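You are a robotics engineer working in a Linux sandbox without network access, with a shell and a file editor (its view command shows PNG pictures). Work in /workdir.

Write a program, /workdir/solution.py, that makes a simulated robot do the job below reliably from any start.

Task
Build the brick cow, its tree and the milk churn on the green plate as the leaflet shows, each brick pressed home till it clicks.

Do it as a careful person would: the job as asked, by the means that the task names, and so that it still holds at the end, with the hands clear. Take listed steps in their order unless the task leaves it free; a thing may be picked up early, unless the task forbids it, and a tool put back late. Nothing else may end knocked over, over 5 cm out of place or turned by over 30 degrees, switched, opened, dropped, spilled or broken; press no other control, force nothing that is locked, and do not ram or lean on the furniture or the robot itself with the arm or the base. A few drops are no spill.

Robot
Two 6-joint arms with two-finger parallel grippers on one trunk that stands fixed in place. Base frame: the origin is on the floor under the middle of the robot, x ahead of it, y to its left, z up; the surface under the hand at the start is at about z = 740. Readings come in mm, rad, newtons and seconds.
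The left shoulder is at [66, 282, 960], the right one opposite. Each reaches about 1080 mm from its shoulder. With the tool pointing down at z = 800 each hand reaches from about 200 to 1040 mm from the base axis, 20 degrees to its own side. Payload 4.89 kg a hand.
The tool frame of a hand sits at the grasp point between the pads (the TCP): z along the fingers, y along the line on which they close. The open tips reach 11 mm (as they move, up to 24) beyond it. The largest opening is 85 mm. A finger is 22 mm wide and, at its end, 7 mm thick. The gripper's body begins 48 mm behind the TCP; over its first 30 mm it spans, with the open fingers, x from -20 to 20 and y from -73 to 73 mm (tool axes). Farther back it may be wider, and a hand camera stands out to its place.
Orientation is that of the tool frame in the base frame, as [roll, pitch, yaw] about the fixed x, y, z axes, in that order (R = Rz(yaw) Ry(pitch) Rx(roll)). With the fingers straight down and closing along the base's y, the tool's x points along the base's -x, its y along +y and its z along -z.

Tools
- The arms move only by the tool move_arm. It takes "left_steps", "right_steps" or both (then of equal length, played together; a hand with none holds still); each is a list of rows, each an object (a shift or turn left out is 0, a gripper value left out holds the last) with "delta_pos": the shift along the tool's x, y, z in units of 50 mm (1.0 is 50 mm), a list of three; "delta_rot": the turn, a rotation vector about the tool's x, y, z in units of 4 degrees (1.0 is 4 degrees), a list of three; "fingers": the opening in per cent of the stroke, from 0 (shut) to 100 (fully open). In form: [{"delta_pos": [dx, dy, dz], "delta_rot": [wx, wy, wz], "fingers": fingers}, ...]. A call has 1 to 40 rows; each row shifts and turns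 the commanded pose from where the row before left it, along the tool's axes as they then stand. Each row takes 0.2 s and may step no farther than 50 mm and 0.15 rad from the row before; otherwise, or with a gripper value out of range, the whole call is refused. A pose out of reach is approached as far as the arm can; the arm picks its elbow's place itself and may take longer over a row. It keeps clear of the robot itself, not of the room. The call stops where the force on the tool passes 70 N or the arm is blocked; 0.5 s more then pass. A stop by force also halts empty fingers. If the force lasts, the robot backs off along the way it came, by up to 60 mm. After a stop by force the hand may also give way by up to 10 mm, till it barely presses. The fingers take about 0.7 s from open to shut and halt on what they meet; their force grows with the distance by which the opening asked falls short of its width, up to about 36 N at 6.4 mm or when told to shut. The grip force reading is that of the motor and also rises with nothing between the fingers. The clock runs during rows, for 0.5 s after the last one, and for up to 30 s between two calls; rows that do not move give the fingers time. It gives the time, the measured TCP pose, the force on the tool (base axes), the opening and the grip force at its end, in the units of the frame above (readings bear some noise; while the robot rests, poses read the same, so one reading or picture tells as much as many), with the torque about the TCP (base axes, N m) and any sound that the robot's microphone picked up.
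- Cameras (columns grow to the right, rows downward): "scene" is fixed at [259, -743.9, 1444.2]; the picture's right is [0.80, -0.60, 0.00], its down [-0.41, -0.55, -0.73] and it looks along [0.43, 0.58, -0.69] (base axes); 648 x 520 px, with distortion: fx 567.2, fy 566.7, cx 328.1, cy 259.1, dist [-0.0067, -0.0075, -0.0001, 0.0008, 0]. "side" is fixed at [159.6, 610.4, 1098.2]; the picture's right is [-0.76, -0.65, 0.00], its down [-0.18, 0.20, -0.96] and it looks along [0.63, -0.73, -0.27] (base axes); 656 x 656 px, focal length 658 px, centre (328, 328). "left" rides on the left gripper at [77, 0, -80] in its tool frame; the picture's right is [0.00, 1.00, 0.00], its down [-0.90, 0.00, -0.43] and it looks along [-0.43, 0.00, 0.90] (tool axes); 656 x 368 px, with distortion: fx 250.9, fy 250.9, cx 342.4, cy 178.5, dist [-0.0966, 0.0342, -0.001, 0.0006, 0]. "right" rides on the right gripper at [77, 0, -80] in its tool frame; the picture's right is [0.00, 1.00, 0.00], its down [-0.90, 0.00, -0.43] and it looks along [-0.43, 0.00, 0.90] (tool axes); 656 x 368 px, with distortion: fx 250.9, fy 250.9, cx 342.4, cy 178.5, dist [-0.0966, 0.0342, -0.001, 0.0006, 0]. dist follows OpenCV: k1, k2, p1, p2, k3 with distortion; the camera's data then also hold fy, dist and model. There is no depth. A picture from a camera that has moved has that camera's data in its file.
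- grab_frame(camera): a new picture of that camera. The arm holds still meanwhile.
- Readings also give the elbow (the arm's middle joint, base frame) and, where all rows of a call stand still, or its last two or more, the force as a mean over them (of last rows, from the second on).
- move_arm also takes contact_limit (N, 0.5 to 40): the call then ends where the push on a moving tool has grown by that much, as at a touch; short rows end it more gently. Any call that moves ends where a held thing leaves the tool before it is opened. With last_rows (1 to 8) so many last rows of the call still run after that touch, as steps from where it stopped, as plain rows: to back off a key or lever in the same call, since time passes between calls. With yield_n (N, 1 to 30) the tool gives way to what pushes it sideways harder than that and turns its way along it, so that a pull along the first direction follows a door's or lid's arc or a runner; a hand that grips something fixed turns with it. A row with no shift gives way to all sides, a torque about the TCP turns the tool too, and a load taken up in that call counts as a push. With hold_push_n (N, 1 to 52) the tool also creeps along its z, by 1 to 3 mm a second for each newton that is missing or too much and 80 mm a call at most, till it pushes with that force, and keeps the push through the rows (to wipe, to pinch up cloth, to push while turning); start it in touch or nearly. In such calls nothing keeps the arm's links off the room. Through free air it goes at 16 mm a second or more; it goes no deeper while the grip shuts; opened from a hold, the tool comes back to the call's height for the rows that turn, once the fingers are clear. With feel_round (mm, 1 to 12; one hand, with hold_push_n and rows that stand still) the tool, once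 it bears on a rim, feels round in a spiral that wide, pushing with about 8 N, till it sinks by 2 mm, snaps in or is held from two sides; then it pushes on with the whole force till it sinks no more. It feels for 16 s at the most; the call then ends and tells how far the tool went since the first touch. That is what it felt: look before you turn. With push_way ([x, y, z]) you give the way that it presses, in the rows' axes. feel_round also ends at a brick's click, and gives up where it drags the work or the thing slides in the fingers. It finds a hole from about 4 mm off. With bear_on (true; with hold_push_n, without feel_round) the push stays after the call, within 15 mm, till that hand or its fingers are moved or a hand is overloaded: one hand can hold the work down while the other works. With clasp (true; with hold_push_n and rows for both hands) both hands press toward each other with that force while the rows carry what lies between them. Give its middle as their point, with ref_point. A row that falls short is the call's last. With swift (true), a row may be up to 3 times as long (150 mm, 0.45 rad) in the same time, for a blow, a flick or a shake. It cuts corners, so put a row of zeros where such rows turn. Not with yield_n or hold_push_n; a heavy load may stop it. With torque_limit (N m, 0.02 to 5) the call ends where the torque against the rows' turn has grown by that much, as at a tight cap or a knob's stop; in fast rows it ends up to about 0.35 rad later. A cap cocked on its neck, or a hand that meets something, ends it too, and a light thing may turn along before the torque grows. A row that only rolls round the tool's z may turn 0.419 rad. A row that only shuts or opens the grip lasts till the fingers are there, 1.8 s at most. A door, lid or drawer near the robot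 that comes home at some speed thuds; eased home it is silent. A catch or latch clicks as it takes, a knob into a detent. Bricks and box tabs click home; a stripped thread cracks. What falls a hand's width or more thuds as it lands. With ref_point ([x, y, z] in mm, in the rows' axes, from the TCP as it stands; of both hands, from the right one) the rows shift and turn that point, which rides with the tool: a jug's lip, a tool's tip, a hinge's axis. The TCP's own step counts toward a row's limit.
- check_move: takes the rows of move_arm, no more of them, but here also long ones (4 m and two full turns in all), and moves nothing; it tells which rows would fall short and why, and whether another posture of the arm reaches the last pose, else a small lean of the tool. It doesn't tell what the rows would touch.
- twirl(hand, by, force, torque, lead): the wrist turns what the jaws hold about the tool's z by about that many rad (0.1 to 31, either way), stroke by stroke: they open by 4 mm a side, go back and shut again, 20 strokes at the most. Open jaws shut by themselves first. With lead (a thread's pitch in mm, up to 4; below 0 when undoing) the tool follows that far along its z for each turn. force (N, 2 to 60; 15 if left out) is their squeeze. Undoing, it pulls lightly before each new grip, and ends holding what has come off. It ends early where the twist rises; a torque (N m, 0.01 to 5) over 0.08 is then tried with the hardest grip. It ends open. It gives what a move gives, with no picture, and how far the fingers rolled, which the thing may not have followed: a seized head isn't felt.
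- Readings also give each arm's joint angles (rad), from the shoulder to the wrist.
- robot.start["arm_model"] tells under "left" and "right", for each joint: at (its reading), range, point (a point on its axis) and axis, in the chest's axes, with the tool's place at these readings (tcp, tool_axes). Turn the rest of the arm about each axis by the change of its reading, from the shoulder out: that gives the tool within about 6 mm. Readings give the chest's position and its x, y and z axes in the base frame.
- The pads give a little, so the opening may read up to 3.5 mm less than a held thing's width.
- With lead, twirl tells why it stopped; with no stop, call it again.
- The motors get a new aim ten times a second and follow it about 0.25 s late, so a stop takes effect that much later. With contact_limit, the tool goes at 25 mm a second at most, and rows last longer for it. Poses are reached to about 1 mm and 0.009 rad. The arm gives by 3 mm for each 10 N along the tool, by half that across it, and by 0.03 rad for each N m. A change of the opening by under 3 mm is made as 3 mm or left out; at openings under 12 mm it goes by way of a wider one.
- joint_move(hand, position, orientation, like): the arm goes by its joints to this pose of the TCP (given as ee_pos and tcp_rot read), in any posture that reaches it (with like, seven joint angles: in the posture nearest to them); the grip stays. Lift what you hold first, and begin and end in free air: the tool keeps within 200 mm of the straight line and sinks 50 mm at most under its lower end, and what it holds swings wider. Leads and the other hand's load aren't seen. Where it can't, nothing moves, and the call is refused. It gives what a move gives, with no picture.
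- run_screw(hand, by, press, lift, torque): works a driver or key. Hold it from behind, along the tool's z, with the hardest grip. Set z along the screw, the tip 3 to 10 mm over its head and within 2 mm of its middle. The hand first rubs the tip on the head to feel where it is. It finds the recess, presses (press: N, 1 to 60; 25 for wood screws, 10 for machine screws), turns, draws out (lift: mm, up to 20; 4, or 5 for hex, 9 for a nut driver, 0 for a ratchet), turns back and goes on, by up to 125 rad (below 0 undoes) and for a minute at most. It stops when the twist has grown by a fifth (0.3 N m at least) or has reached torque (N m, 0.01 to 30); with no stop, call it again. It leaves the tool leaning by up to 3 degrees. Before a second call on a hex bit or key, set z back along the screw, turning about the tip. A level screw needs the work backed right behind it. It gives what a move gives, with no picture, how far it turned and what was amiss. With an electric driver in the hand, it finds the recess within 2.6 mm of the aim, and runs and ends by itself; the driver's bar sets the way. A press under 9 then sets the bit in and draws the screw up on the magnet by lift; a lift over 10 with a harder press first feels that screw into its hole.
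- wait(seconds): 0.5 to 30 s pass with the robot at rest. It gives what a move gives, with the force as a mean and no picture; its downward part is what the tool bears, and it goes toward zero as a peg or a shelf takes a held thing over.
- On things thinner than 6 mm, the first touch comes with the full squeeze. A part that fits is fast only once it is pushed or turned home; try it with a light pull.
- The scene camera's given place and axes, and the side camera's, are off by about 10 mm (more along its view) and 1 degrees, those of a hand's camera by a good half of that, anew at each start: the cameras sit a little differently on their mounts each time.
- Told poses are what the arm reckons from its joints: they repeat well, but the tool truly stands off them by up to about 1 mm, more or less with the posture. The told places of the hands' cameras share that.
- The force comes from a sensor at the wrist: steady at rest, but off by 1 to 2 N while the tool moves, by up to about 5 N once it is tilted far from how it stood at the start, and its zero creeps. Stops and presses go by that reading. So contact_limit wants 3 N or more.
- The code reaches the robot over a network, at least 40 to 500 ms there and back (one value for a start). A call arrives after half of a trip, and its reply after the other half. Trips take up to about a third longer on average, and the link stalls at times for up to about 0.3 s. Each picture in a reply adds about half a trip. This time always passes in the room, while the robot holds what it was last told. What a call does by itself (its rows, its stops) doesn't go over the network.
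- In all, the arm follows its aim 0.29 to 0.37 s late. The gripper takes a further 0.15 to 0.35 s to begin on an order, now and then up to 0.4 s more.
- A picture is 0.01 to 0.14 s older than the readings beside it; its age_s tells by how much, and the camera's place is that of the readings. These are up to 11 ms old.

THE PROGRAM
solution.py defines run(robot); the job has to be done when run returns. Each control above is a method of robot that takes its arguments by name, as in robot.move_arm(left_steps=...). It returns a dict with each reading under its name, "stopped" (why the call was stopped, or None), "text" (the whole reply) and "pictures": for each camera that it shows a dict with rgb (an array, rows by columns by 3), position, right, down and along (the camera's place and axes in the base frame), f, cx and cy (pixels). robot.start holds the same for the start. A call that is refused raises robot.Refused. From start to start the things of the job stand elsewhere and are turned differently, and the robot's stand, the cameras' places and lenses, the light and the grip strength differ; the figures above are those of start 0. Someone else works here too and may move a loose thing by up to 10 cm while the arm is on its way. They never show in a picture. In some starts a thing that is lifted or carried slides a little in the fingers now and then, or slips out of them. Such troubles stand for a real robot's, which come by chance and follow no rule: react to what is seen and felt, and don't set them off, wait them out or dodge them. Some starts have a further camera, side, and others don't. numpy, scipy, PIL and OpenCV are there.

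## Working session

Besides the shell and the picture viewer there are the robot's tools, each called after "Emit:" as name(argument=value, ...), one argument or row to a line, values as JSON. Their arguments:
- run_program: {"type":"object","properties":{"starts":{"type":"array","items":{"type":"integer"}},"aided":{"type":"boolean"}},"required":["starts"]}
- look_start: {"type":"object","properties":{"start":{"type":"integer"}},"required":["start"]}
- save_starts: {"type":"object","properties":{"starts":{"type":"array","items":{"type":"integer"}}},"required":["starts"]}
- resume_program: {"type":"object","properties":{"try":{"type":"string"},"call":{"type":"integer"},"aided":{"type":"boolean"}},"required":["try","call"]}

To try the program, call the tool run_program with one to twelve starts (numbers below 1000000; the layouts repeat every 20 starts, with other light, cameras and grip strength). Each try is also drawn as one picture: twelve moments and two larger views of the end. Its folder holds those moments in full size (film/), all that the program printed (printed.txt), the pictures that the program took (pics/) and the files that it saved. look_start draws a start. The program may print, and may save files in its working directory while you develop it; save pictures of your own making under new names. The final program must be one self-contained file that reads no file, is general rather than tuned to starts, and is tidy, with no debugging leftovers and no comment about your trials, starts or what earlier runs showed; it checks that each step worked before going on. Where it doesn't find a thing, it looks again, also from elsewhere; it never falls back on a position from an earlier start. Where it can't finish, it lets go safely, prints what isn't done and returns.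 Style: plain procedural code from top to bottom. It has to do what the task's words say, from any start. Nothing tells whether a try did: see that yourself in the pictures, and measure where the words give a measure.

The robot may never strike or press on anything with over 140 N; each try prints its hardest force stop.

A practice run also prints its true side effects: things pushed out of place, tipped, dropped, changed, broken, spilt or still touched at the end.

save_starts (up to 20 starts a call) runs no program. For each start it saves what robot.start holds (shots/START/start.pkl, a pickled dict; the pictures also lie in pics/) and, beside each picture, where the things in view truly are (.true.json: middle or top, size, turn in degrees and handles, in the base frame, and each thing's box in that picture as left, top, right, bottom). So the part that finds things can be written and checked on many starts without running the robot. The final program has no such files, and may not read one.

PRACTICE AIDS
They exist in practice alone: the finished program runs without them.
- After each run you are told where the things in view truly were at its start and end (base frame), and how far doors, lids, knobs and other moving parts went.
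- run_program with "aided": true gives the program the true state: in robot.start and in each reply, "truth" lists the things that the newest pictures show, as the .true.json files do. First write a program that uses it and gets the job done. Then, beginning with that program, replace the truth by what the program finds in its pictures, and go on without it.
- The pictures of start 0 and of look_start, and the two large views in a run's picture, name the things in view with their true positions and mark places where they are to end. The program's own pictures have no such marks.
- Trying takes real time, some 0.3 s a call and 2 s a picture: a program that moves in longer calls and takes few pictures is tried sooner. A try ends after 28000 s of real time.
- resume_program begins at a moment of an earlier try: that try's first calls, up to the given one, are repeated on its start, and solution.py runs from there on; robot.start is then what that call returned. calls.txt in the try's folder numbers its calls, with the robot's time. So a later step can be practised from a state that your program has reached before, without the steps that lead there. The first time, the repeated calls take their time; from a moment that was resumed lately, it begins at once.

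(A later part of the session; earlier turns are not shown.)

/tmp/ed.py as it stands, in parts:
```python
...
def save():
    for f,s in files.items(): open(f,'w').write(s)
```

Emit:
run_program(
  starts=[1012,1013,1014,1015,1016,1017,1018,1019],
)

```text
start 1012: the program ran to its end; ended at 995 s after 680 calls; force stops 0; side effects: none; picture: runs/041_start1012/film.png
truly, at the start (base frame, mm): green base plate middle [688.0, -80.0, 745.0], turned -89.0 degrees; black two-by-two brick middle [769.0, 397.0, 752.0], turned 104.0 degrees; black two-by-two brick middle [503.0, -387.0, 752.0], turned -20.0 degrees; white two-by-two brick middle [527.0, -20.0, 752.0], turned -143.0 degrees; white two-by-two brick middle [498.0, 266.0, 752.0], turned -115.0 degrees; white two-by-six brick middle [587.0, 309.0, 752.0], turned -135.0 degrees; brown two-by-two brick middle [565.0, 190.0, 752.0], turned 11.0 degrees; white two-by-two brick middle [751.0, 139.0, 752.0], turned 79.0 degrees; brown two-by-three brick middle [651.0, 172.0, 752.0], turned -46.0 degrees; white two-by-four building plate middle [553.0, 109.0, 745.0], turned 66.0 degrees; red two-by-three brick middle [682.0, 73.0, 752.0], turned -68.0 degrees; white two-by-four brick middle [612.0, -440.0, 752.0], turned 171.0 degrees; brown two-by-four brick middle [502.0, 450.0, 752.0], turned -85.0 degrees; pink two-by-two sloped brick middle [523.0, -309.0, 752.0], turned 172.0 degrees; yellow round brick middle [617.0, -260.0, 752.0], turned 50.0 degrees; yellow round brick middle [661.0, -253.0, 752.0], turned 142.0 degrees
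truly, at the end (base frame, mm): green base plate middle [685.0, -82.0, 745.0], turned -89.0 degrees; black two-by-two brick middle [717.0, -97.0, 758.0], turned 91.0 degrees; black two-by-two brick middle [718.0, -161.0, 758.0], turned 1.0 degrees; white two-by-two brick middle [717.0, -97.0, 777.0], turned -89.0 degrees; white two-by-two brick middle [718.0, -129.0, 816.0], turned -179.0 degrees; white two-by-six brick middle [718.0, -129.0, 797.0], turned 91.0 degrees; brown two-by-two brick middle [719.0, -161.0, 816.0], turned 1.0 degrees; white two-by-two brick middle [718.0, -161.0, 777.0], turned 91.0 degrees; brown two-by-three brick middle [717.0, -89.0, 816.0], turned -89.0 degrees; white two-by-four building plate middle [718.0, -145.0, 829.0], turned -89.0 degrees; red two-by-three brick middle [717.0, -89.0, 835.0], turned -89.0 degrees; white two-by-four brick middle [717.0, -81.0, 854.0], turned -89.0 degrees; brown two-by-four brick middle [717.0, -97.0, 874.0], turned -179.0 degrees; pink two-by-two sloped brick middle [717.0, -65.0, 873.0], turned 91.0 degrees; yellow round brick middle [741.0, -88.0, 893.0], turned 85.0 degrees; yellow round brick middle [693.0, -89.0, 893.0], turned -179.0 degrees
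The cow, the tree and the churn are built.

start 1013: the program ran to its end; ended at 850 s after 522 calls; force stops 0; side effects: none; picture: runs/041_start1013/film.png
truly, at the start (base frame, mm): green base plate middle [724.0, -218.0, 745.0], turned -7.0 degrees; black two-by-two brick middle [514.0, 86.0, 752.0], turned 32.0 degrees; black two-by-two brick middle [781.0, -106.0, 752.0], turned -148.0 degrees; white two-by-two brick middle [543.0, -370.0, 752.0], turned -45.0 degrees; white two-by-two brick middle [621.0, 198.0, 752.0], turned 24.0 degrees; white two-by-six brick middle [686.0, 11.0, 752.0], turned -138.0 degrees; brown two-by-two brick middle [557.0, -11.0, 752.0], turned 137.0 degrees; white two-by-two brick middle [623.0, 129.0, 752.0], turned -22.0 degrees; brown two-by-three brick middle [574.0, -177.0, 752.0], turned 22.0 degrees; white two-by-four building plate middle [710.0, 199.0, 745.0], turned -105.0 degrees; red two-by-three brick middle [568.0, -90.0, 752.0], turned 127.0 degrees; white two-by-four brick middle [834.0, -500.0, 752.0], turned -164.0 degrees; brown two-by-four brick middle [816.0, 164.0, 752.0], turned 53.0 degrees; pink two-by-two sloped brick middle [606.0, -650.0, 752.0], turned -87.0 degrees; yellow round brick middle [670.0, -331.0, 752.0], turned -119.0 degrees; yellow round brick middle [517.0, -248.0, 752.0], turned 63.0 degrees
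truly, at the end (base frame, mm): green base plate middle [724.0, -214.0, 745.0], turned -7.0 degrees; black two-by-two brick middle [807.0, -193.0, 758.0], turned -7.0 degrees; black two-by-two brick middle [744.0, -185.0, 758.0], turned 173.0 degrees; white two-by-two brick middle [744.0, -185.0, 777.0], turned -7.0 degrees; white two-by-two brick middle [807.0, -193.0, 777.0], turned -7.0 degrees; white two-by-six brick middle [775.0, -189.0, 797.0], turned 173.0 degrees; brown two-by-two brick middle [807.0, -193.0, 816.0], turned 83.0 degrees; white two-by-two brick middle [775.0, -189.0, 816.0], turned -97.0 degrees; brown two-by-three brick middle [736.0, -184.0, 816.0], turned -7.0 degrees; white two-by-four building plate middle [791.0, -191.0, 829.0], turned 173.0 degrees; red two-by-three brick middle [736.0, -184.0, 835.0], turned 173.0 degrees; white two-by-four brick middle [728.0, -183.0, 854.0], turned 173.0 degrees; brown two-by-four brick middle [744.0, -185.0, 873.0], turned 83.0 degrees; pink two-by-two sloped brick middle [712.0, -181.0, 873.0], turned 173.0 degrees; yellow round brick middle [739.0, -160.0, 893.0], turned -79.0 degrees; yellow round brick middle [733.0, -208.0, 893.0], turned 65.0 degrees
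The cow, the tree and the churn are built.

start 1014: the program ran to its end; ended at 888 s after 533 calls; force stops 0; side effects: none; picture: runs/041_start1014/film.png
truly, at the start (base frame, mm): green base plate middle [545.0, -100.0, 745.0], turned -174.0 degrees; black two-by-two brick middle [671.0, 230.0, 752.0], turned 113.0 degrees; black two-by-two brick middle [513.0, 75.0, 752.0], turned 76.0 degrees; white two-by-two brick middle [551.0, -319.0, 752.0], turned 172.0 degrees; white two-by-two brick middle [519.0, 372.0, 752.0], turned 96.0 degrees; white two-by-six brick middle [678.0, 81.0, 752.0], turned 14.0 degrees; brown two-by-two brick middle [570.0, 240.0, 752.0], turned 172.0 degrees; white two-by-two brick middle [482.0, 429.0, 752.0], turned -10.0 degrees; brown two-by-three brick middle [498.0, 231.0, 752.0], turned -162.0 degrees; white two-by-four building plate middle [426.0, 89.0, 745.0], turned 15.0 degrees; red two-by-three brick middle [585.0, 66.0, 752.0], turned -59.0 degrees; white two-by-four brick middle [457.0, -281.0, 752.0], turned -153.0 degrees; brown two-by-four brick middle [739.0, 218.0, 752.0], turned 78.0 degrees; pink two-by-two sloped brick middle [464.0, -487.0, 752.0], turned 105.0 degrees; yellow round brick middle [700.0, -305.0, 752.0], turned -95.0 degrees; yellow round brick middle [524.0, -496.0, 752.0], turned -155.0 degrees
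truly, at the end (base frame, mm): green base plate middle [546.0, -103.0, 745.0], turned -175.0 degrees; black two-by-two brick middle [559.0, -70.0, 758.0], turned 5.0 degrees; black two-by-two brick middle [623.0, -64.0, 758.0], turned 6.0 degrees; white two-by-two brick middle [591.0, -67.0, 816.0], turned -175.0 degrees; white two-by-two brick middle [623.0, -64.0, 777.0], turned 96.0 degrees; white two-by-six brick middle [591.0, -67.0, 797.0], turned 5.0 degrees; brown two-by-two brick middle [623.0, -64.0, 816.0], turned -175.0 degrees; white two-by-two brick middle [559.0, -70.0, 777.0], turned 6.0 degrees; brown two-by-three brick middle [551.0, -71.0, 816.0], turned -174.0 degrees; white two-by-four building plate middle [607.0, -65.0, 829.0], turned 5.0 degrees; red two-by-three brick middle [551.0, -71.0, 835.0], turned -174.0 degrees; white two-by-four brick middle [543.0, -71.0, 854.0], turned -174.0 degrees; brown two-by-four brick middle [559.0, -70.0, 873.0], turned -84.0 degrees; pink two-by-two sloped brick middle [527.0, -73.0, 873.0], turned -175.0 degrees; yellow round brick middle [553.0, -95.0, 893.0], turned -47.0 degrees; yellow round brick middle [549.0, -47.0, 893.0], turned -90.0 degrees
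The cow, the tree and the churn are built.

start 1015: the program ran to its end; ended at 939 s after 556 calls; force stops 0; side effects: none; picture: runs/041_start1015/film.png
truly, at the start (base frame, mm): green base plate middle [690.0, -174.0, 745.0], turned -84.0 degrees; black two-by-two brick middle [805.0, -125.0, 752.0], turned -70.0 degrees; black two-by-two brick middle [592.0, -384.0, 752.0], turned -35.0 degrees; white two-by-two brick middle [753.0, -387.0, 752.0], turned -24.0 degrees; white two-by-two brick middle [853.0, 20.0, 752.0], turned 24.0 degrees; white two-by-six brick middle [732.0, 32.0, 752.0], turned 79.0 degrees; brown two-by-two brick middle [814.0, 141.0, 752.0], turned 142.0 degrees; white two-by-two brick middle [866.0, 338.0, 752.0], turned 70.0 degrees; brown two-by-three brick middle [625.0, -33.0, 752.0], turned 161.0 degrees; white two-by-four building plate middle [624.0, 171.0, 745.0], turned -170.0 degrees; red two-by-three brick middle [577.0, -96.0, 752.0], turned 4.0 degrees; white two-by-four brick middle [570.0, -188.0, 752.0], turned -91.0 degrees; brown two-by-four brick middle [633.0, 282.0, 752.0], turned -131.0 degrees; pink two-by-two sloped brick middle [844.0, -277.0, 752.0], turned 89.0 degrees; yellow round brick middle [782.0, -338.0, 752.0], turned -19.0 degrees; yellow round brick middle [562.0, -478.0, 752.0], turned -66.0 degrees
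truly, at the end (base frame, mm): green base plate middle [690.0, -175.0, 745.0], turned -84.0 degrees; black two-by-two brick middle [650.0, -99.0, 758.0], turned -84.0 degrees; black two-by-two brick middle [657.0, -162.0, 758.0], turned 6.0 degrees; white two-by-two brick middle [650.0, -99.0, 777.0], turned 6.0 degrees; white two-by-two brick middle [654.0, -131.0, 816.0], turned -84.0 degrees; white two-by-six brick middle [654.0, -131.0, 797.0], turned 96.0 degrees; brown two-by-two brick middle [650.0, -99.0, 816.0], turned -174.0 degrees; white two-by-two brick middle [657.0, -162.0, 777.0], turned 96.0 degrees; brown two-by-three brick middle [658.0, -170.0, 816.0], turned 96.0 degrees; white two-by-four building plate middle [652.0, -115.0, 829.0], turned 96.0 degrees; red two-by-three brick middle [658.0, -170.0, 835.0], turned -84.0 degrees; white two-by-four brick middle [659.0, -178.0, 854.0], turned -84.0 degrees; brown two-by-four brick middle [658.0, -162.0, 873.0], turned -174.0 degrees; pink two-by-two sloped brick middle [662.0, -194.0, 873.0], turned -84.0 degrees; yellow round brick middle [636.0, -173.0, 893.0], turned -13.0 degrees; yellow round brick middle [683.0, -168.0, 892.0], turned -30.0 degrees
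The cow, the tree and the churn are built.

start 1016: the program ran to its end; ended at 893 s after 567 calls; force stops 0; side effects: none; picture: runs/041_start1016/film.png
truly, at the start (base frame, mm): green base plate middle [644.0, -161.0, 745.0], turned -89.0 degrees; black two-by-two brick middle [774.0, 269.0, 752.0], turned 8.0 degrees; black two-by-two brick middle [679.0, -22.0, 752.0], turned 180.0 degrees; white two-by-two brick middle [644.0, -350.0, 752.0], turned 175.0 degrees; white two-by-two brick middle [712.0, 250.0, 752.0], turned 166.0 degrees; white two-by-six brick middle [721.0, 150.0, 752.0], turned 18.0 degrees; brown two-by-two brick middle [580.0, 56.0, 752.0], turned -146.0 degrees; white two-by-two brick middle [762.0, -87.0, 752.0], turned 28.0 degrees; brown two-by-three brick middle [665.0, 38.0, 752.0], turned -173.0 degrees; white two-by-four building plate middle [529.0, 258.0, 745.0], turned -116.0 degrees; red two-by-three brick middle [758.0, -171.0, 752.0], turned 143.0 degrees; white two-by-four brick middle [576.0, -305.0, 752.0], turned -168.0 degrees; brown two-by-four brick middle [847.0, 306.0, 752.0], turned 175.0 degrees; pink two-by-two sloped brick middle [783.0, -293.0, 752.0], turned -2.0 degrees; yellow round brick middle [836.0, -346.0, 752.0], turned 50.0 degrees; yellow round brick middle [524.0, -14.0, 752.0], turned 171.0 degrees
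truly, at the end (base frame, mm): green base plate middle [642.0, -161.0, 745.0], turned -89.0 degrees; black two-by-two brick middle [610.0, -145.0, 758.0], turned 1.0 degrees; black two-by-two brick middle [609.0, -81.0, 758.0], turned -179.0 degrees; white two-by-two brick middle [610.0, -113.0, 816.0], turned -89.0 degrees; white two-by-two brick middle [609.0, -81.0, 777.0], turned -179.0 degrees; white two-by-six brick middle [609.0, -113.0, 797.0], turned -89.0 degrees; brown two-by-two brick middle [609.0, -82.0, 816.0], turned -89.0 degrees; white two-by-two brick middle [610.0, -145.0, 777.0], turned 91.0 degrees; brown two-by-three brick middle [610.0, -153.0, 816.0], turned -89.0 degrees; white two-by-four building plate middle [609.0, -97.0, 829.0], turned -89.0 degrees; red two-by-three brick middle [611.0, -153.0, 835.0], turned -89.0 degrees; white two-by-four brick middle [611.0, -161.0, 854.0], turned -89.0 degrees; brown two-by-four brick middle [611.0, -145.0, 873.0], turned -179.0 degrees; pink two-by-two sloped brick middle [611.0, -177.0, 873.0], turned -89.0 degrees; yellow round brick middle [635.0, -153.0, 892.0], turned 43.0 degrees; yellow round brick middle [587.0, -154.0, 893.0], turned 143.0 degrees
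The cow, the tree and the churn are built.

start 1017: the program ran to its end; ended at 898 s after 554 calls; force stops 0; side effects: none; picture: runs/041_start1017/film.png
truly, at the start (base frame, mm): green base plate middle [553.0, -174.0, 745.0], turned -4.0 degrees; black two-by-two brick middle [643.0, 246.0, 752.0], turned -4.0 degrees; black two-by-two brick middle [540.0, -424.0, 752.0], turned -29.0 degrees; white two-by-two brick middle [478.0, -455.0, 752.0], turned 96.0 degrees; white two-by-two brick middle [554.0, -51.0, 752.0], turned -163.0 degrees; white two-by-six brick middle [429.0, 128.0, 752.0], turned -90.0 degrees; brown two-by-two brick middle [646.0, 90.0, 752.0], turned 152.0 degrees; white two-by-two brick middle [550.0, 10.0, 752.0], turned -149.0 degrees; brown two-by-three brick middle [473.0, 32.0, 752.0], turned -113.0 degrees; white two-by-four building plate middle [497.0, 214.0, 745.0], turned -8.0 degrees; red two-by-three brick middle [651.0, 4.0, 752.0], turned -178.0 degrees; white two-by-four brick middle [648.0, -305.0, 752.0], turned 159.0 degrees; brown two-by-four brick middle [569.0, 100.0, 752.0], turned 58.0 degrees; pink two-by-two sloped brick middle [599.0, -661.0, 752.0], turned 155.0 degrees; yellow round brick middle [514.0, -287.0, 752.0], turned -56.0 degrees; yellow round brick middle [707.0, -482.0, 752.0], turned 137.0 degrees
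truly, at the end (base frame, mm): green base plate middle [554.0, -172.0, 745.0], turned -4.0 degrees; black two-by-two brick middle [573.0, -141.0, 758.0], turned -4.0 degrees; black two-by-two brick middle [637.0, -146.0, 758.0], turned -4.0 degrees; white two-by-two brick middle [605.0, -143.0, 816.0], turned 86.0 degrees; white two-by-two brick middle [573.0, -141.0, 777.0], turned -94.0 degrees; white two-by-six brick middle [605.0, -143.0, 797.0], turned -4.0 degrees; brown two-by-two brick middle [637.0, -146.0, 816.0], turned 176.0 degrees; white two-by-two brick middle [637.0, -146.0, 777.0], turned -94.0 degrees; brown two-by-three brick middle [565.0, -141.0, 816.0], turned 176.0 degrees; white two-by-four building plate middle [621.0, -145.0, 829.0], turned -4.0 degrees; red two-by-three brick middle [565.0, -141.0, 835.0], turned 176.0 degrees; white two-by-four brick middle [557.0, -140.0, 854.0], turned 176.0 degrees; brown two-by-four brick middle [573.0, -141.0, 873.0], turned 86.0 degrees; pink two-by-two sloped brick middle [541.0, -139.0, 873.0], turned 176.0 degrees; yellow round brick middle [563.0, -165.0, 893.0], turned -17.0 degrees; yellow round brick middle [567.0, -117.0, 892.0], turned -166.0 degrees
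The cow, the tree and the churn are built.

start 1018: the program ran to its end; ended at 898 s after 571 calls; force stops 0; side effects: none; picture: runs/041_start1018/film.png
truly, at the start (base frame, mm): green base plate middle [709.0, -159.0, 745.0], turned -87.0 degrees; black two-by-two brick middle [594.0, 241.0, 752.0], turned 82.0 degrees; black two-by-two brick middle [907.0, -334.0, 752.0], turned 124.0 degrees; white two-by-two brick middle [721.0, -294.0, 752.0], turned -4.0 degrees; white two-by-two brick middle [612.0, 139.0, 752.0], turned 163.0 degrees; white two-by-six brick middle [790.0, 223.0, 752.0], turned 169.0 degrees; brown two-by-two brick middle [714.0, 140.0, 752.0], turned -38.0 degrees; white two-by-two brick middle [631.0, 8.0, 752.0], turned -17.0 degrees; brown two-by-three brick middle [908.0, -8.0, 752.0], turned -108.0 degrees; white two-by-four building plate middle [787.0, 43.0, 745.0], turned -156.0 degrees; red two-by-three brick middle [593.0, -74.0, 752.0], turned -119.0 degrees; white two-by-four brick middle [679.0, -459.0, 752.0], turned -47.0 degrees; brown two-by-four brick middle [684.0, 16.0, 752.0], turned -91.0 degrees; pink two-by-two sloped brick middle [644.0, -303.0, 752.0], turned -174.0 degrees; yellow round brick middle [617.0, -354.0, 752.0], turned 55.0 degrees; yellow round brick middle [715.0, -337.0, 752.0], turned -144.0 degrees
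truly, at the end (base frame, mm): green base plate middle [707.0, -161.0, 745.0], turned -87.0 degrees; black two-by-two brick middle [674.0, -147.0, 758.0], turned 3.0 degrees; black two-by-two brick middle [671.0, -83.0, 758.0], turned 93.0 degrees; white two-by-two brick middle [671.0, -83.0, 777.0], turned 3.0 degrees; white two-by-two brick middle [674.0, -147.0, 777.0], turned -177.0 degrees; white two-by-six brick middle [673.0, -115.0, 797.0], turned 93.0 degrees; brown two-by-two brick middle [671.0, -83.0, 816.0], turned 3.0 degrees; white two-by-two brick middle [673.0, -115.0, 816.0], turned -87.0 degrees; brown two-by-three brick middle [675.0, -155.0, 816.0], turned 93.0 degrees; white two-by-four building plate middle [672.0, -99.0, 829.0], turned -87.0 degrees; red two-by-three brick middle [675.0, -155.0, 835.0], turned -87.0 degrees; white two-by-four brick middle [676.0, -163.0, 854.0], turned 93.0 degrees; brown two-by-four brick middle [675.0, -147.0, 873.0], turned -177.0 degrees; pink two-by-two sloped brick middle [677.0, -179.0, 873.0], turned -87.0 degrees; yellow round brick middle [700.0, -153.0, 892.0], turned 71.0 degrees; yellow round brick middle [652.0, -156.0, 893.0], turned -141.0 degrees
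The cow, the tree and the churn are built.

start 1019: the program ran to its end; ended at 825 s after 521 calls; force stops 0; side effects: none; picture: runs/041_start1019/film.png
truly, at the start (base frame, mm): green base plate middle [504.0, 26.0, 745.0], turned -1.0 degrees; black two-by-two brick middle [656.0, 133.0, 752.0], turned -105.0 degrees; black two-by-two brick middle [559.0, -202.0, 752.0], turned 172.0 degrees; white two-by-two brick middle [683.0, -293.0, 752.0], turned -87.0 degrees; white two-by-two brick middle [511.0, 426.0, 752.0], turned 124.0 degrees; white two-by-six brick middle [760.0, 90.0, 752.0], turned -123.0 degrees; brown two-by-two brick middle [553.0, 227.0, 752.0], turned 5.0 degrees; white two-by-two brick middle [530.0, 295.0, 752.0], turned -42.0 degrees; brown two-by-three brick middle [544.0, 149.0, 752.0], turned -43.0 degrees; white two-by-four building plate middle [713.0, -78.0, 745.0], turned 42.0 degrees; red two-by-three brick middle [607.0, -118.0, 752.0], turned 162.0 degrees; white two-by-four brick middle [481.0, -91.0, 752.0], turned -89.0 degrees; brown two-by-four brick middle [768.0, 222.0, 752.0], turned -48.0 degrees; pink two-by-two sloped brick middle [528.0, -344.0, 752.0], turned -125.0 degrees; yellow round brick middle [495.0, -163.0, 752.0], turned -151.0 degrees; yellow round brick middle [526.0, -397.0, 752.0], turned 3.0 degrees
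truly, at the end (base frame, mm): green base plate middle [503.0, 26.0, 745.0], turned -2.0 degrees; black two-by-two brick middle [520.0, 57.0, 758.0], turned 178.0 degrees; black two-by-two brick middle [584.0, 55.0, 758.0], turned 178.0 degrees; white two-by-two brick middle [584.0, 55.0, 777.0], turned -92.0 degrees; white two-by-two brick middle [520.0, 57.0, 777.0], turned 88.0 degrees; white two-by-six brick middle [552.0, 56.0, 797.0], turned 178.0 degrees; brown two-by-two brick middle [584.0, 55.0, 816.0], turned -2.0 degrees; white two-by-two brick middle [552.0, 56.0, 816.0], turned -2.0 degrees; brown two-by-three brick middle [512.0, 57.0, 816.0], turned -2.0 degrees; white two-by-four building plate middle [568.0, 56.0, 829.0], turned -2.0 degrees; red two-by-three brick middle [512.0, 57.0, 835.0], turned 178.0 degrees; white two-by-four brick middle [504.0, 58.0, 854.0], turned -2.0 degrees; brown two-by-four brick middle [520.0, 57.0, 873.0], turned -92.0 degrees; pink two-by-two sloped brick middle [488.0, 58.0, 874.0], turned 178.0 degrees; yellow round brick middle [512.0, 81.0, 893.0], turned -105.0 degrees; yellow round brick middle [511.0, 33.0, 893.0], turned 49.0 degrees
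The cow, the tree and the churn are built.
```

```bash
cd /workdir && cmp solution.py dev/final_040.py && echo same && cat dev/ends.py && ls runs | grep '^041' && python3 dev/ends.py 041
```

```text
same
import sys,glob,json,numpy as np
from PIL import Image, ImageDraw
runs=sorted(glob.glob('/workdir/runs/%s_*'%sys.argv[1]))
W,H=400,300
out=Image.new('RGB',(4*W,3*H))
for i,r in enumerate(runs):
    im=Image.open(sorted(glob.glob(r+'/film/*.png'))[-1]).convert('RGB'); a=np.asarray(im).astype(float)
    g=(a[...,1]>1.5*a[...,0])&(a[...,1]>1.2*a[...,2])&(a[...,1]>30)
    y,x=np.nonzero(g); cx,cy=np.median(x),np.median(y)-25
    t=im.crop((int(cx-90),int(cy-68),int(cx+90),int(cy+67))).resize((W,H),Image.LANCZOS)
    ImageDraw.Draw(t).text((4,4),r.split('start')[1],fill=(255,0,0)); out.paste(t,(i%4*W,i//4*H))
out.save('/tmp/ends.png')
041_start1012
041_start1013
041_start1014
041_start1015
041_start1016
041_start1017
041_start1018
041_start1019
```

```bash
cd /workdir && for d in runs/041_*; do echo "== $d"; cat $d/printed.txt | tail -5; wc -l $d/calls.txt; done
```

```text
== runs/041_start1012
The cow, the tree and the churn are built.
680 runs/041_start1012/calls.txt
== runs/041_start1013
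The cow, the tree and the churn are built.
522 runs/041_start1013/calls.txt
== runs/041_start1014
The cow, the tree and the churn are built.
533 runs/041_start1014/calls.txt
== runs/041_start1015
The cow, the tree and the churn are built.
556 runs/041_start1015/calls.txt
== runs/041_start1016
The cow, the tree and the churn are built.
567 runs/041_start1016/calls.txt
== runs/041_start1017
The cow, the tree and the churn are built.
554 runs/041_start1017/calls.txt
== runs/041_start1018
The cow, the tree and the churn are built.
571 runs/041_start1018/calls.txt
== runs/041_start1019
The cow, the tree and the churn are built.
521 runs/041_start1019/calls.txt
```

View /tmp/ends.png

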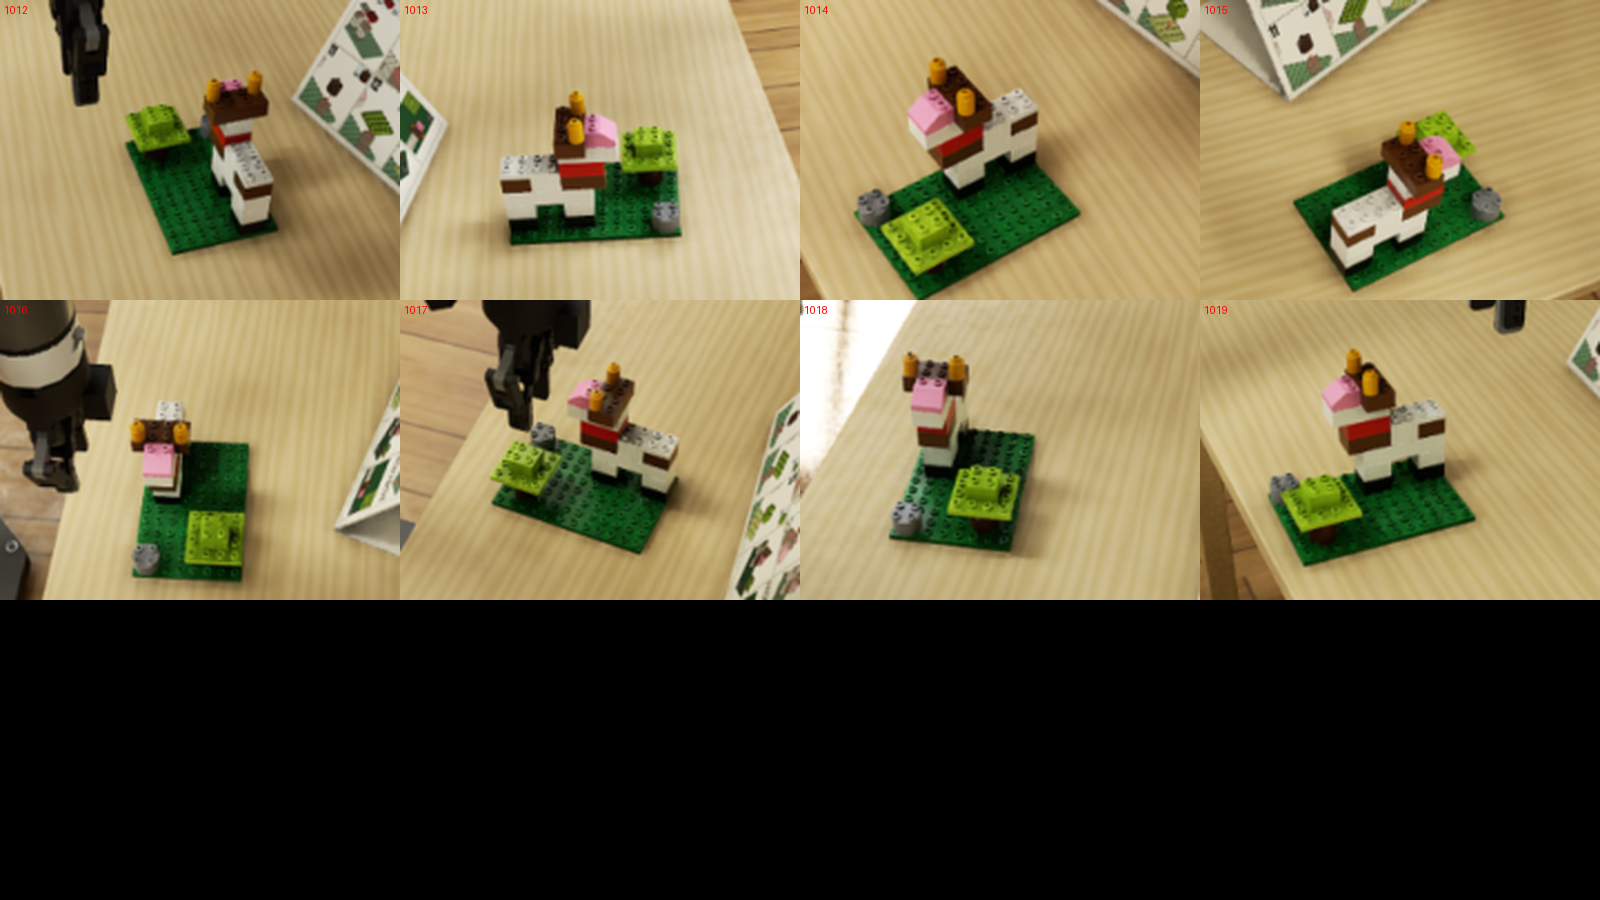

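```bash
cd /workdir && ls runs/041_start1012 && ls runs/041_start1012/pics | tail -8 && ls runs/041_start1015/pics | tail -8 && head -12 runs/041_start1012/calls.txt | cut -c1-300 && tail -12 runs/041_start1012/calls.txt | cut -c1-300; grep -il -E 'thud|left the|slip' runs/04[01]_*/* 2>/dev/null | head -30
```

```text
calls.txt
film
film.png
pics
printed.txt
solution.py
699_left.json
699_left.png
713_left.json
713_left.png
717_left.json
717_left.png
720_left.json
720_left.png
576_right.json
576_right.png
590_right.json
590_right.png
594_right.json
594_right.png
597_right.json
597_right.png
1 1.9 s move_arm
2 3.6 s move_arm
3 3.7 s grab_frame
4 5.3 s move_arm
5 5.4 s grab_frame
6 7.0 s move_arm
7 7.1 s grab_frame
8 8.7 s move_arm
9 8.7 s grab_frame
10 10.4 s move_arm
11 10.4 s grab_frame
12 12.6 s move_arm
669 977.7 s move_arm
670 978.8 s move_arm
671 980.3 s move_arm
672 981.4 s move_arm
673 982.5 s move_arm
674 983.6 s move_arm
675 984.6 s move_arm
676 985.7 s move_arm
677 986.8 s move_arm
678 988.3 s move_arm
679 992.4 s move_arm
680 994.9 s move_arm
runs/040_start1000/solution.py
runs/040_start1001/solution.py
runs/040_start1002/solution.py
runs/040_start1003/solution.py
runs/040_start1004/solution.py
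runs/040_start1005/solution.py
runs/040_start1006/solution.py
runs/040_start1007/solution.py
runs/040_start1008/solution.py
runs/040_start1009/solution.py
runs/040_start1010/solution.py
runs/040_start1011/solution.py
runs/041_start1012/solution.py
runs/041_start1013/solution.py
runs/041_start1014/solution.py
runs/041_start1015/solution.py
runs/041_start1016/solution.py
runs/041_start1017/solution.py
runs/041_start1018/solution.py
runs/041_start1019/solution.py
```

```bash
cd /workdir && python3 - <<'E'
from PIL import Image
import glob
ims=[]
for s in (1012,1015):
    f=glob.glob(f'runs/041_start{s}/film.png')[0]
    im=Image.open(f).convert('RGB'); print(im.size); ims.append(im)
w=max(i.size[0] for i in ims)
crops=[i.crop((0,int(i.size[1]*0.55),i.size[0],i.size[1])) for i in ims]
out=Image.new('RGB',(w,sum(c.size[1] for c in crops)))
y=0
for c in crops: out.paste(c,(0,y)); y+=c.size[1]
out.save('/tmp/two.png')
E
```

```text
(1280, 1000)
(1280, 1000)
```

```bash
cd /workdir && python3 - <<'E'
from PIL import Image
import glob
out=Image.new('RGB',(1312,4*368))
for r,(s,names) in enumerate(((1012,sorted(glob.glob('runs/041_start1012/pics/*.png'))[-4:]),(1015,sorted(glob.glob('runs/041_start1015/pics/*.png'))[-4:]))):
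    for k,n in enumerate(names):
        out.paste(Image.open(n).convert('RGB'),((k%2)*656,(2*r+k//2)*368))
out.save('/tmp/last.png')
E
```

```text
(no output)
```

View /tmp/two.png

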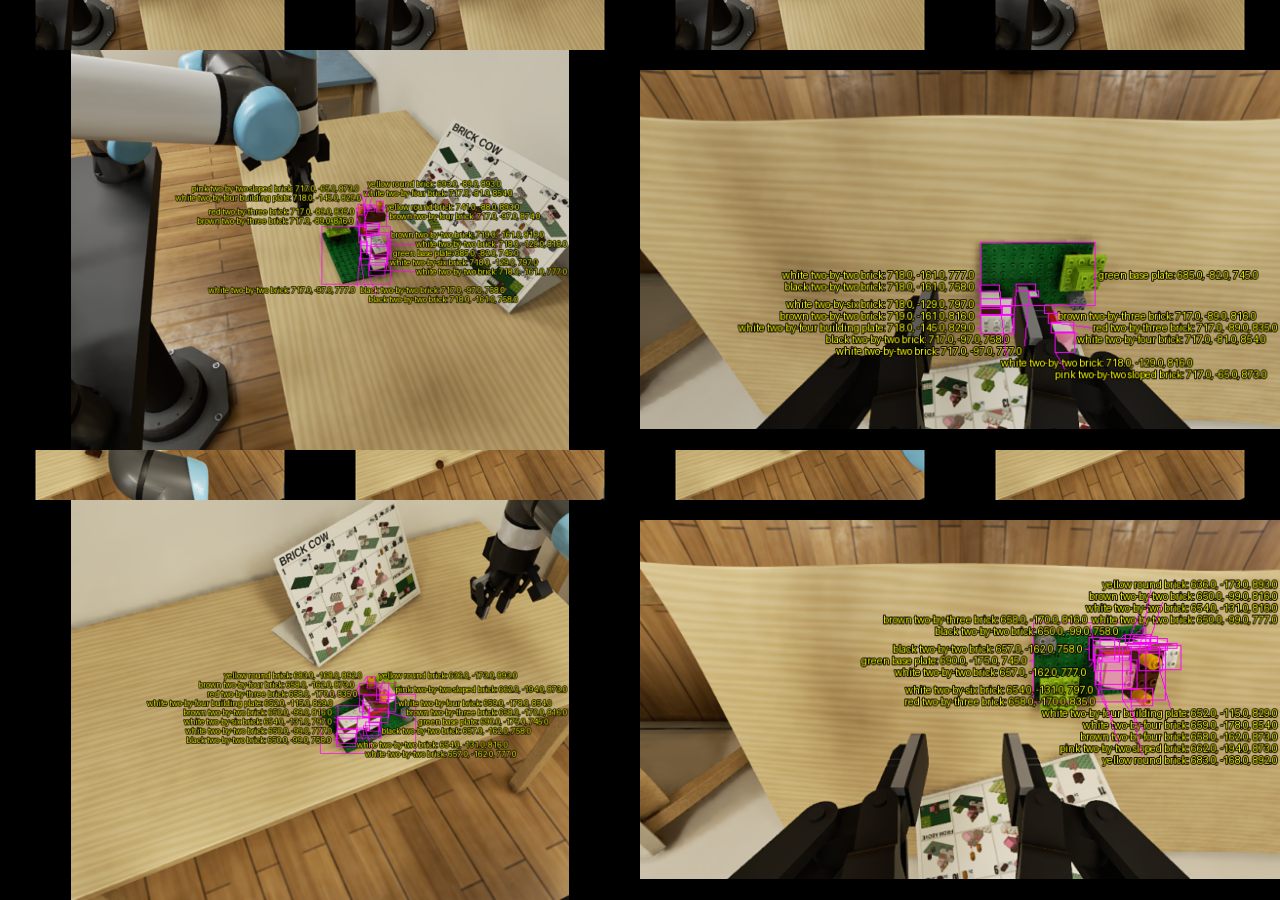

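View /tmp/last.png

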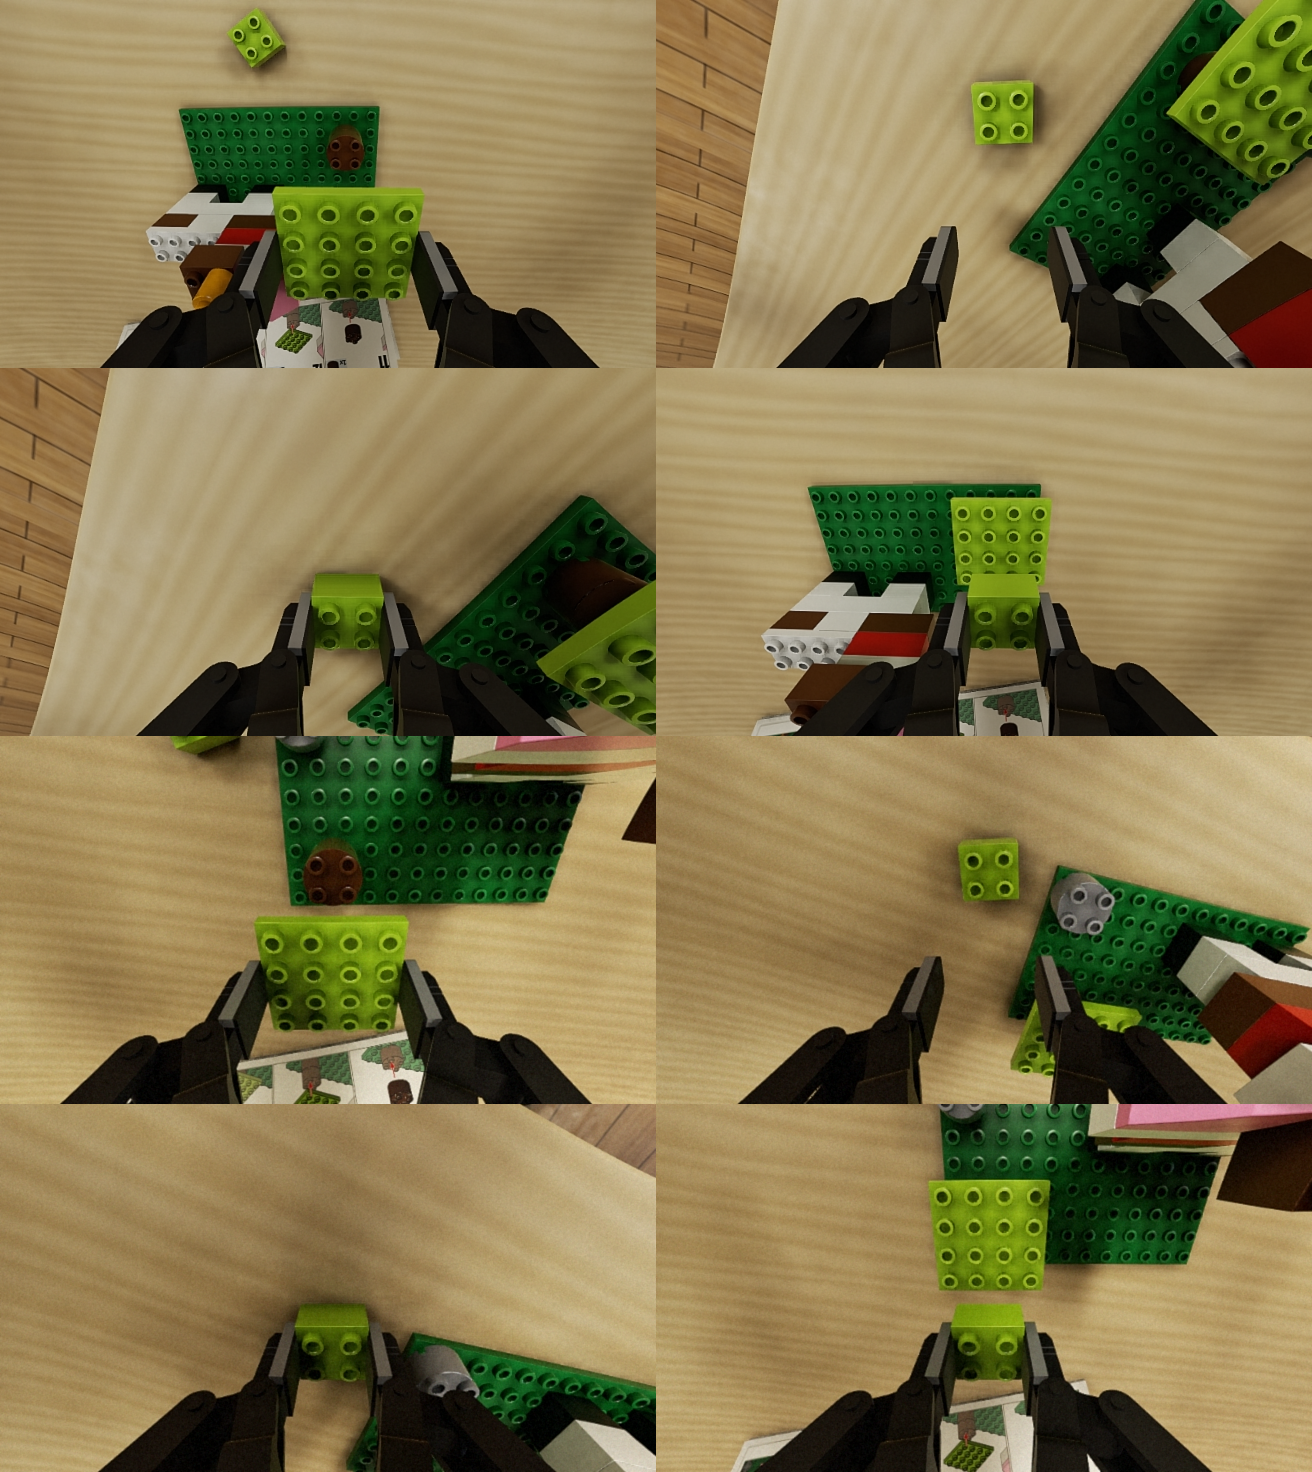

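```bash
cd /workdir && for d in runs/040_* runs/041_*; do cmp -s solution.py $d/solution.py && s=same || s=DIFF; echo "$d $s calls=$(wc -l < $d/calls.txt) pics=$(ls $d/pics/*.png | wc -l) scene=$(ls $d/pics/*scene*.png 2>/dev/null | wc -l)"; done; grep -n "^def " solution.py | sed -n 1,200p | grep -i -E 'search|find|hunt|survey|lost|look'
```

```text
runs/040_start1000 same calls=582 pics=125 scene=1
runs/040_start1001 same calls=712 pics=156 scene=1
runs/040_start1002 same calls=546 pics=107 scene=1
runs/040_start1003 same calls=596 pics=121 scene=1
runs/040_start1004 same calls=527 pics=103 scene=1
runs/040_start1005 same calls=690 pics=129 scene=1
runs/040_start1006 same calls=600 pics=116 scene=1
runs/040_start1007 same calls=542 pics=105 scene=1
runs/040_start1008 same calls=619 pics=135 scene=1
runs/040_start1009 same calls=636 pics=145 scene=1
runs/040_start1010 same calls=548 pics=110 scene=1
runs/040_start1011 same calls=513 pics=110 scene=1
runs/041_start1012 same calls=680 pics=126 scene=1
runs/041_start1013 same calls=522 pics=103 scene=1
runs/041_start1014 same calls=533 pics=111 scene=1
runs/041_start1015 same calls=556 pics=111 scene=1
runs/041_start1016 same calls=567 pics=114 scene=1
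runs/041_start1017 same calls=554 pics=109 scene=1
runs/041_start1018 same calls=571 pics=111 scene=1
runs/041_start1019 same calls=521 pics=106 scene=1
410:def look(hand):
583:def find_edges(view, model, pose, reach):
762:def survey_height():
766:def survey(shift=0):
810:def find_plate():
1584:def find_fallen(views, kind, hint):
1759:def search(xy, doubted=None):
```

```bash
cd /workdir && python3 - <<'E'
from PIL import Image
import glob
fs=sorted(glob.glob('runs/041_start1015/film/*.png')); print(fs[-4:])
im=Image.open(fs[-1]).convert('RGB'); print(im.size)
a=im.crop((340,205,470,335)).resize((780,780),Image.LANCZOS)
f=Image.open('runs/041_start1015/film.png').convert('RGB')
b=f.crop((1020,640,1200,820)).resize((780,780),Image.LANCZOS)
o=Image.new('RGB',(1560,780)); o.paste(a,(0,0)); o.paste(b,(780,0)); o.save('/tmp/z.png')
E
```

```text
['runs/041_start1015/film/08_558s.png', 'runs/041_start1015/film/09_733s.png', 'runs/041_start1015/film/10_816s.png', 'runs/041_start1015/film/11_939s.png']
(640, 400)
```

View /tmp/z.png

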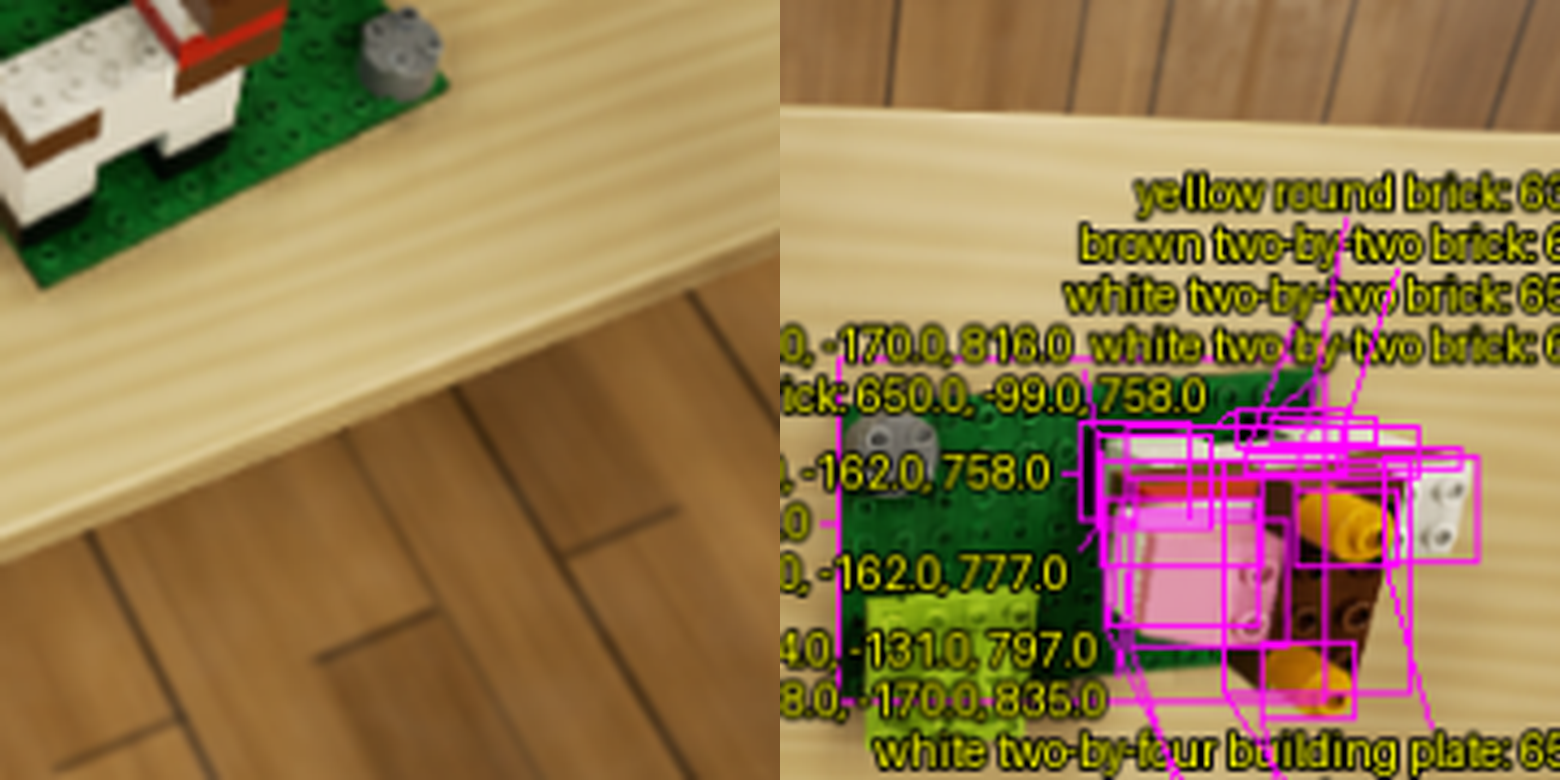

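```bash
cd /workdir && python3 - <<'E'
from PIL import Image
im=Image.open('runs/041_start1015/film/11_939s.png').convert('RGB')
im.crop((345,155,425,235)).resize((880,880),Image.BICUBIC).save('/tmp/z.png')
E
```

```text
(no output)
```

View /tmp/z.png

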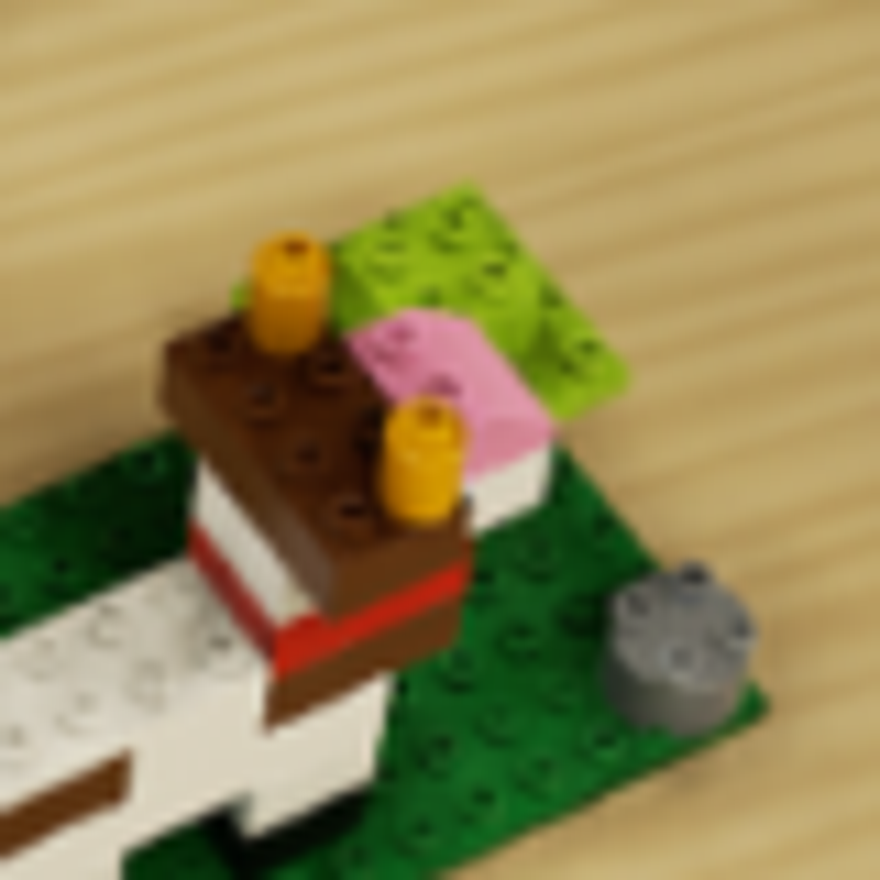

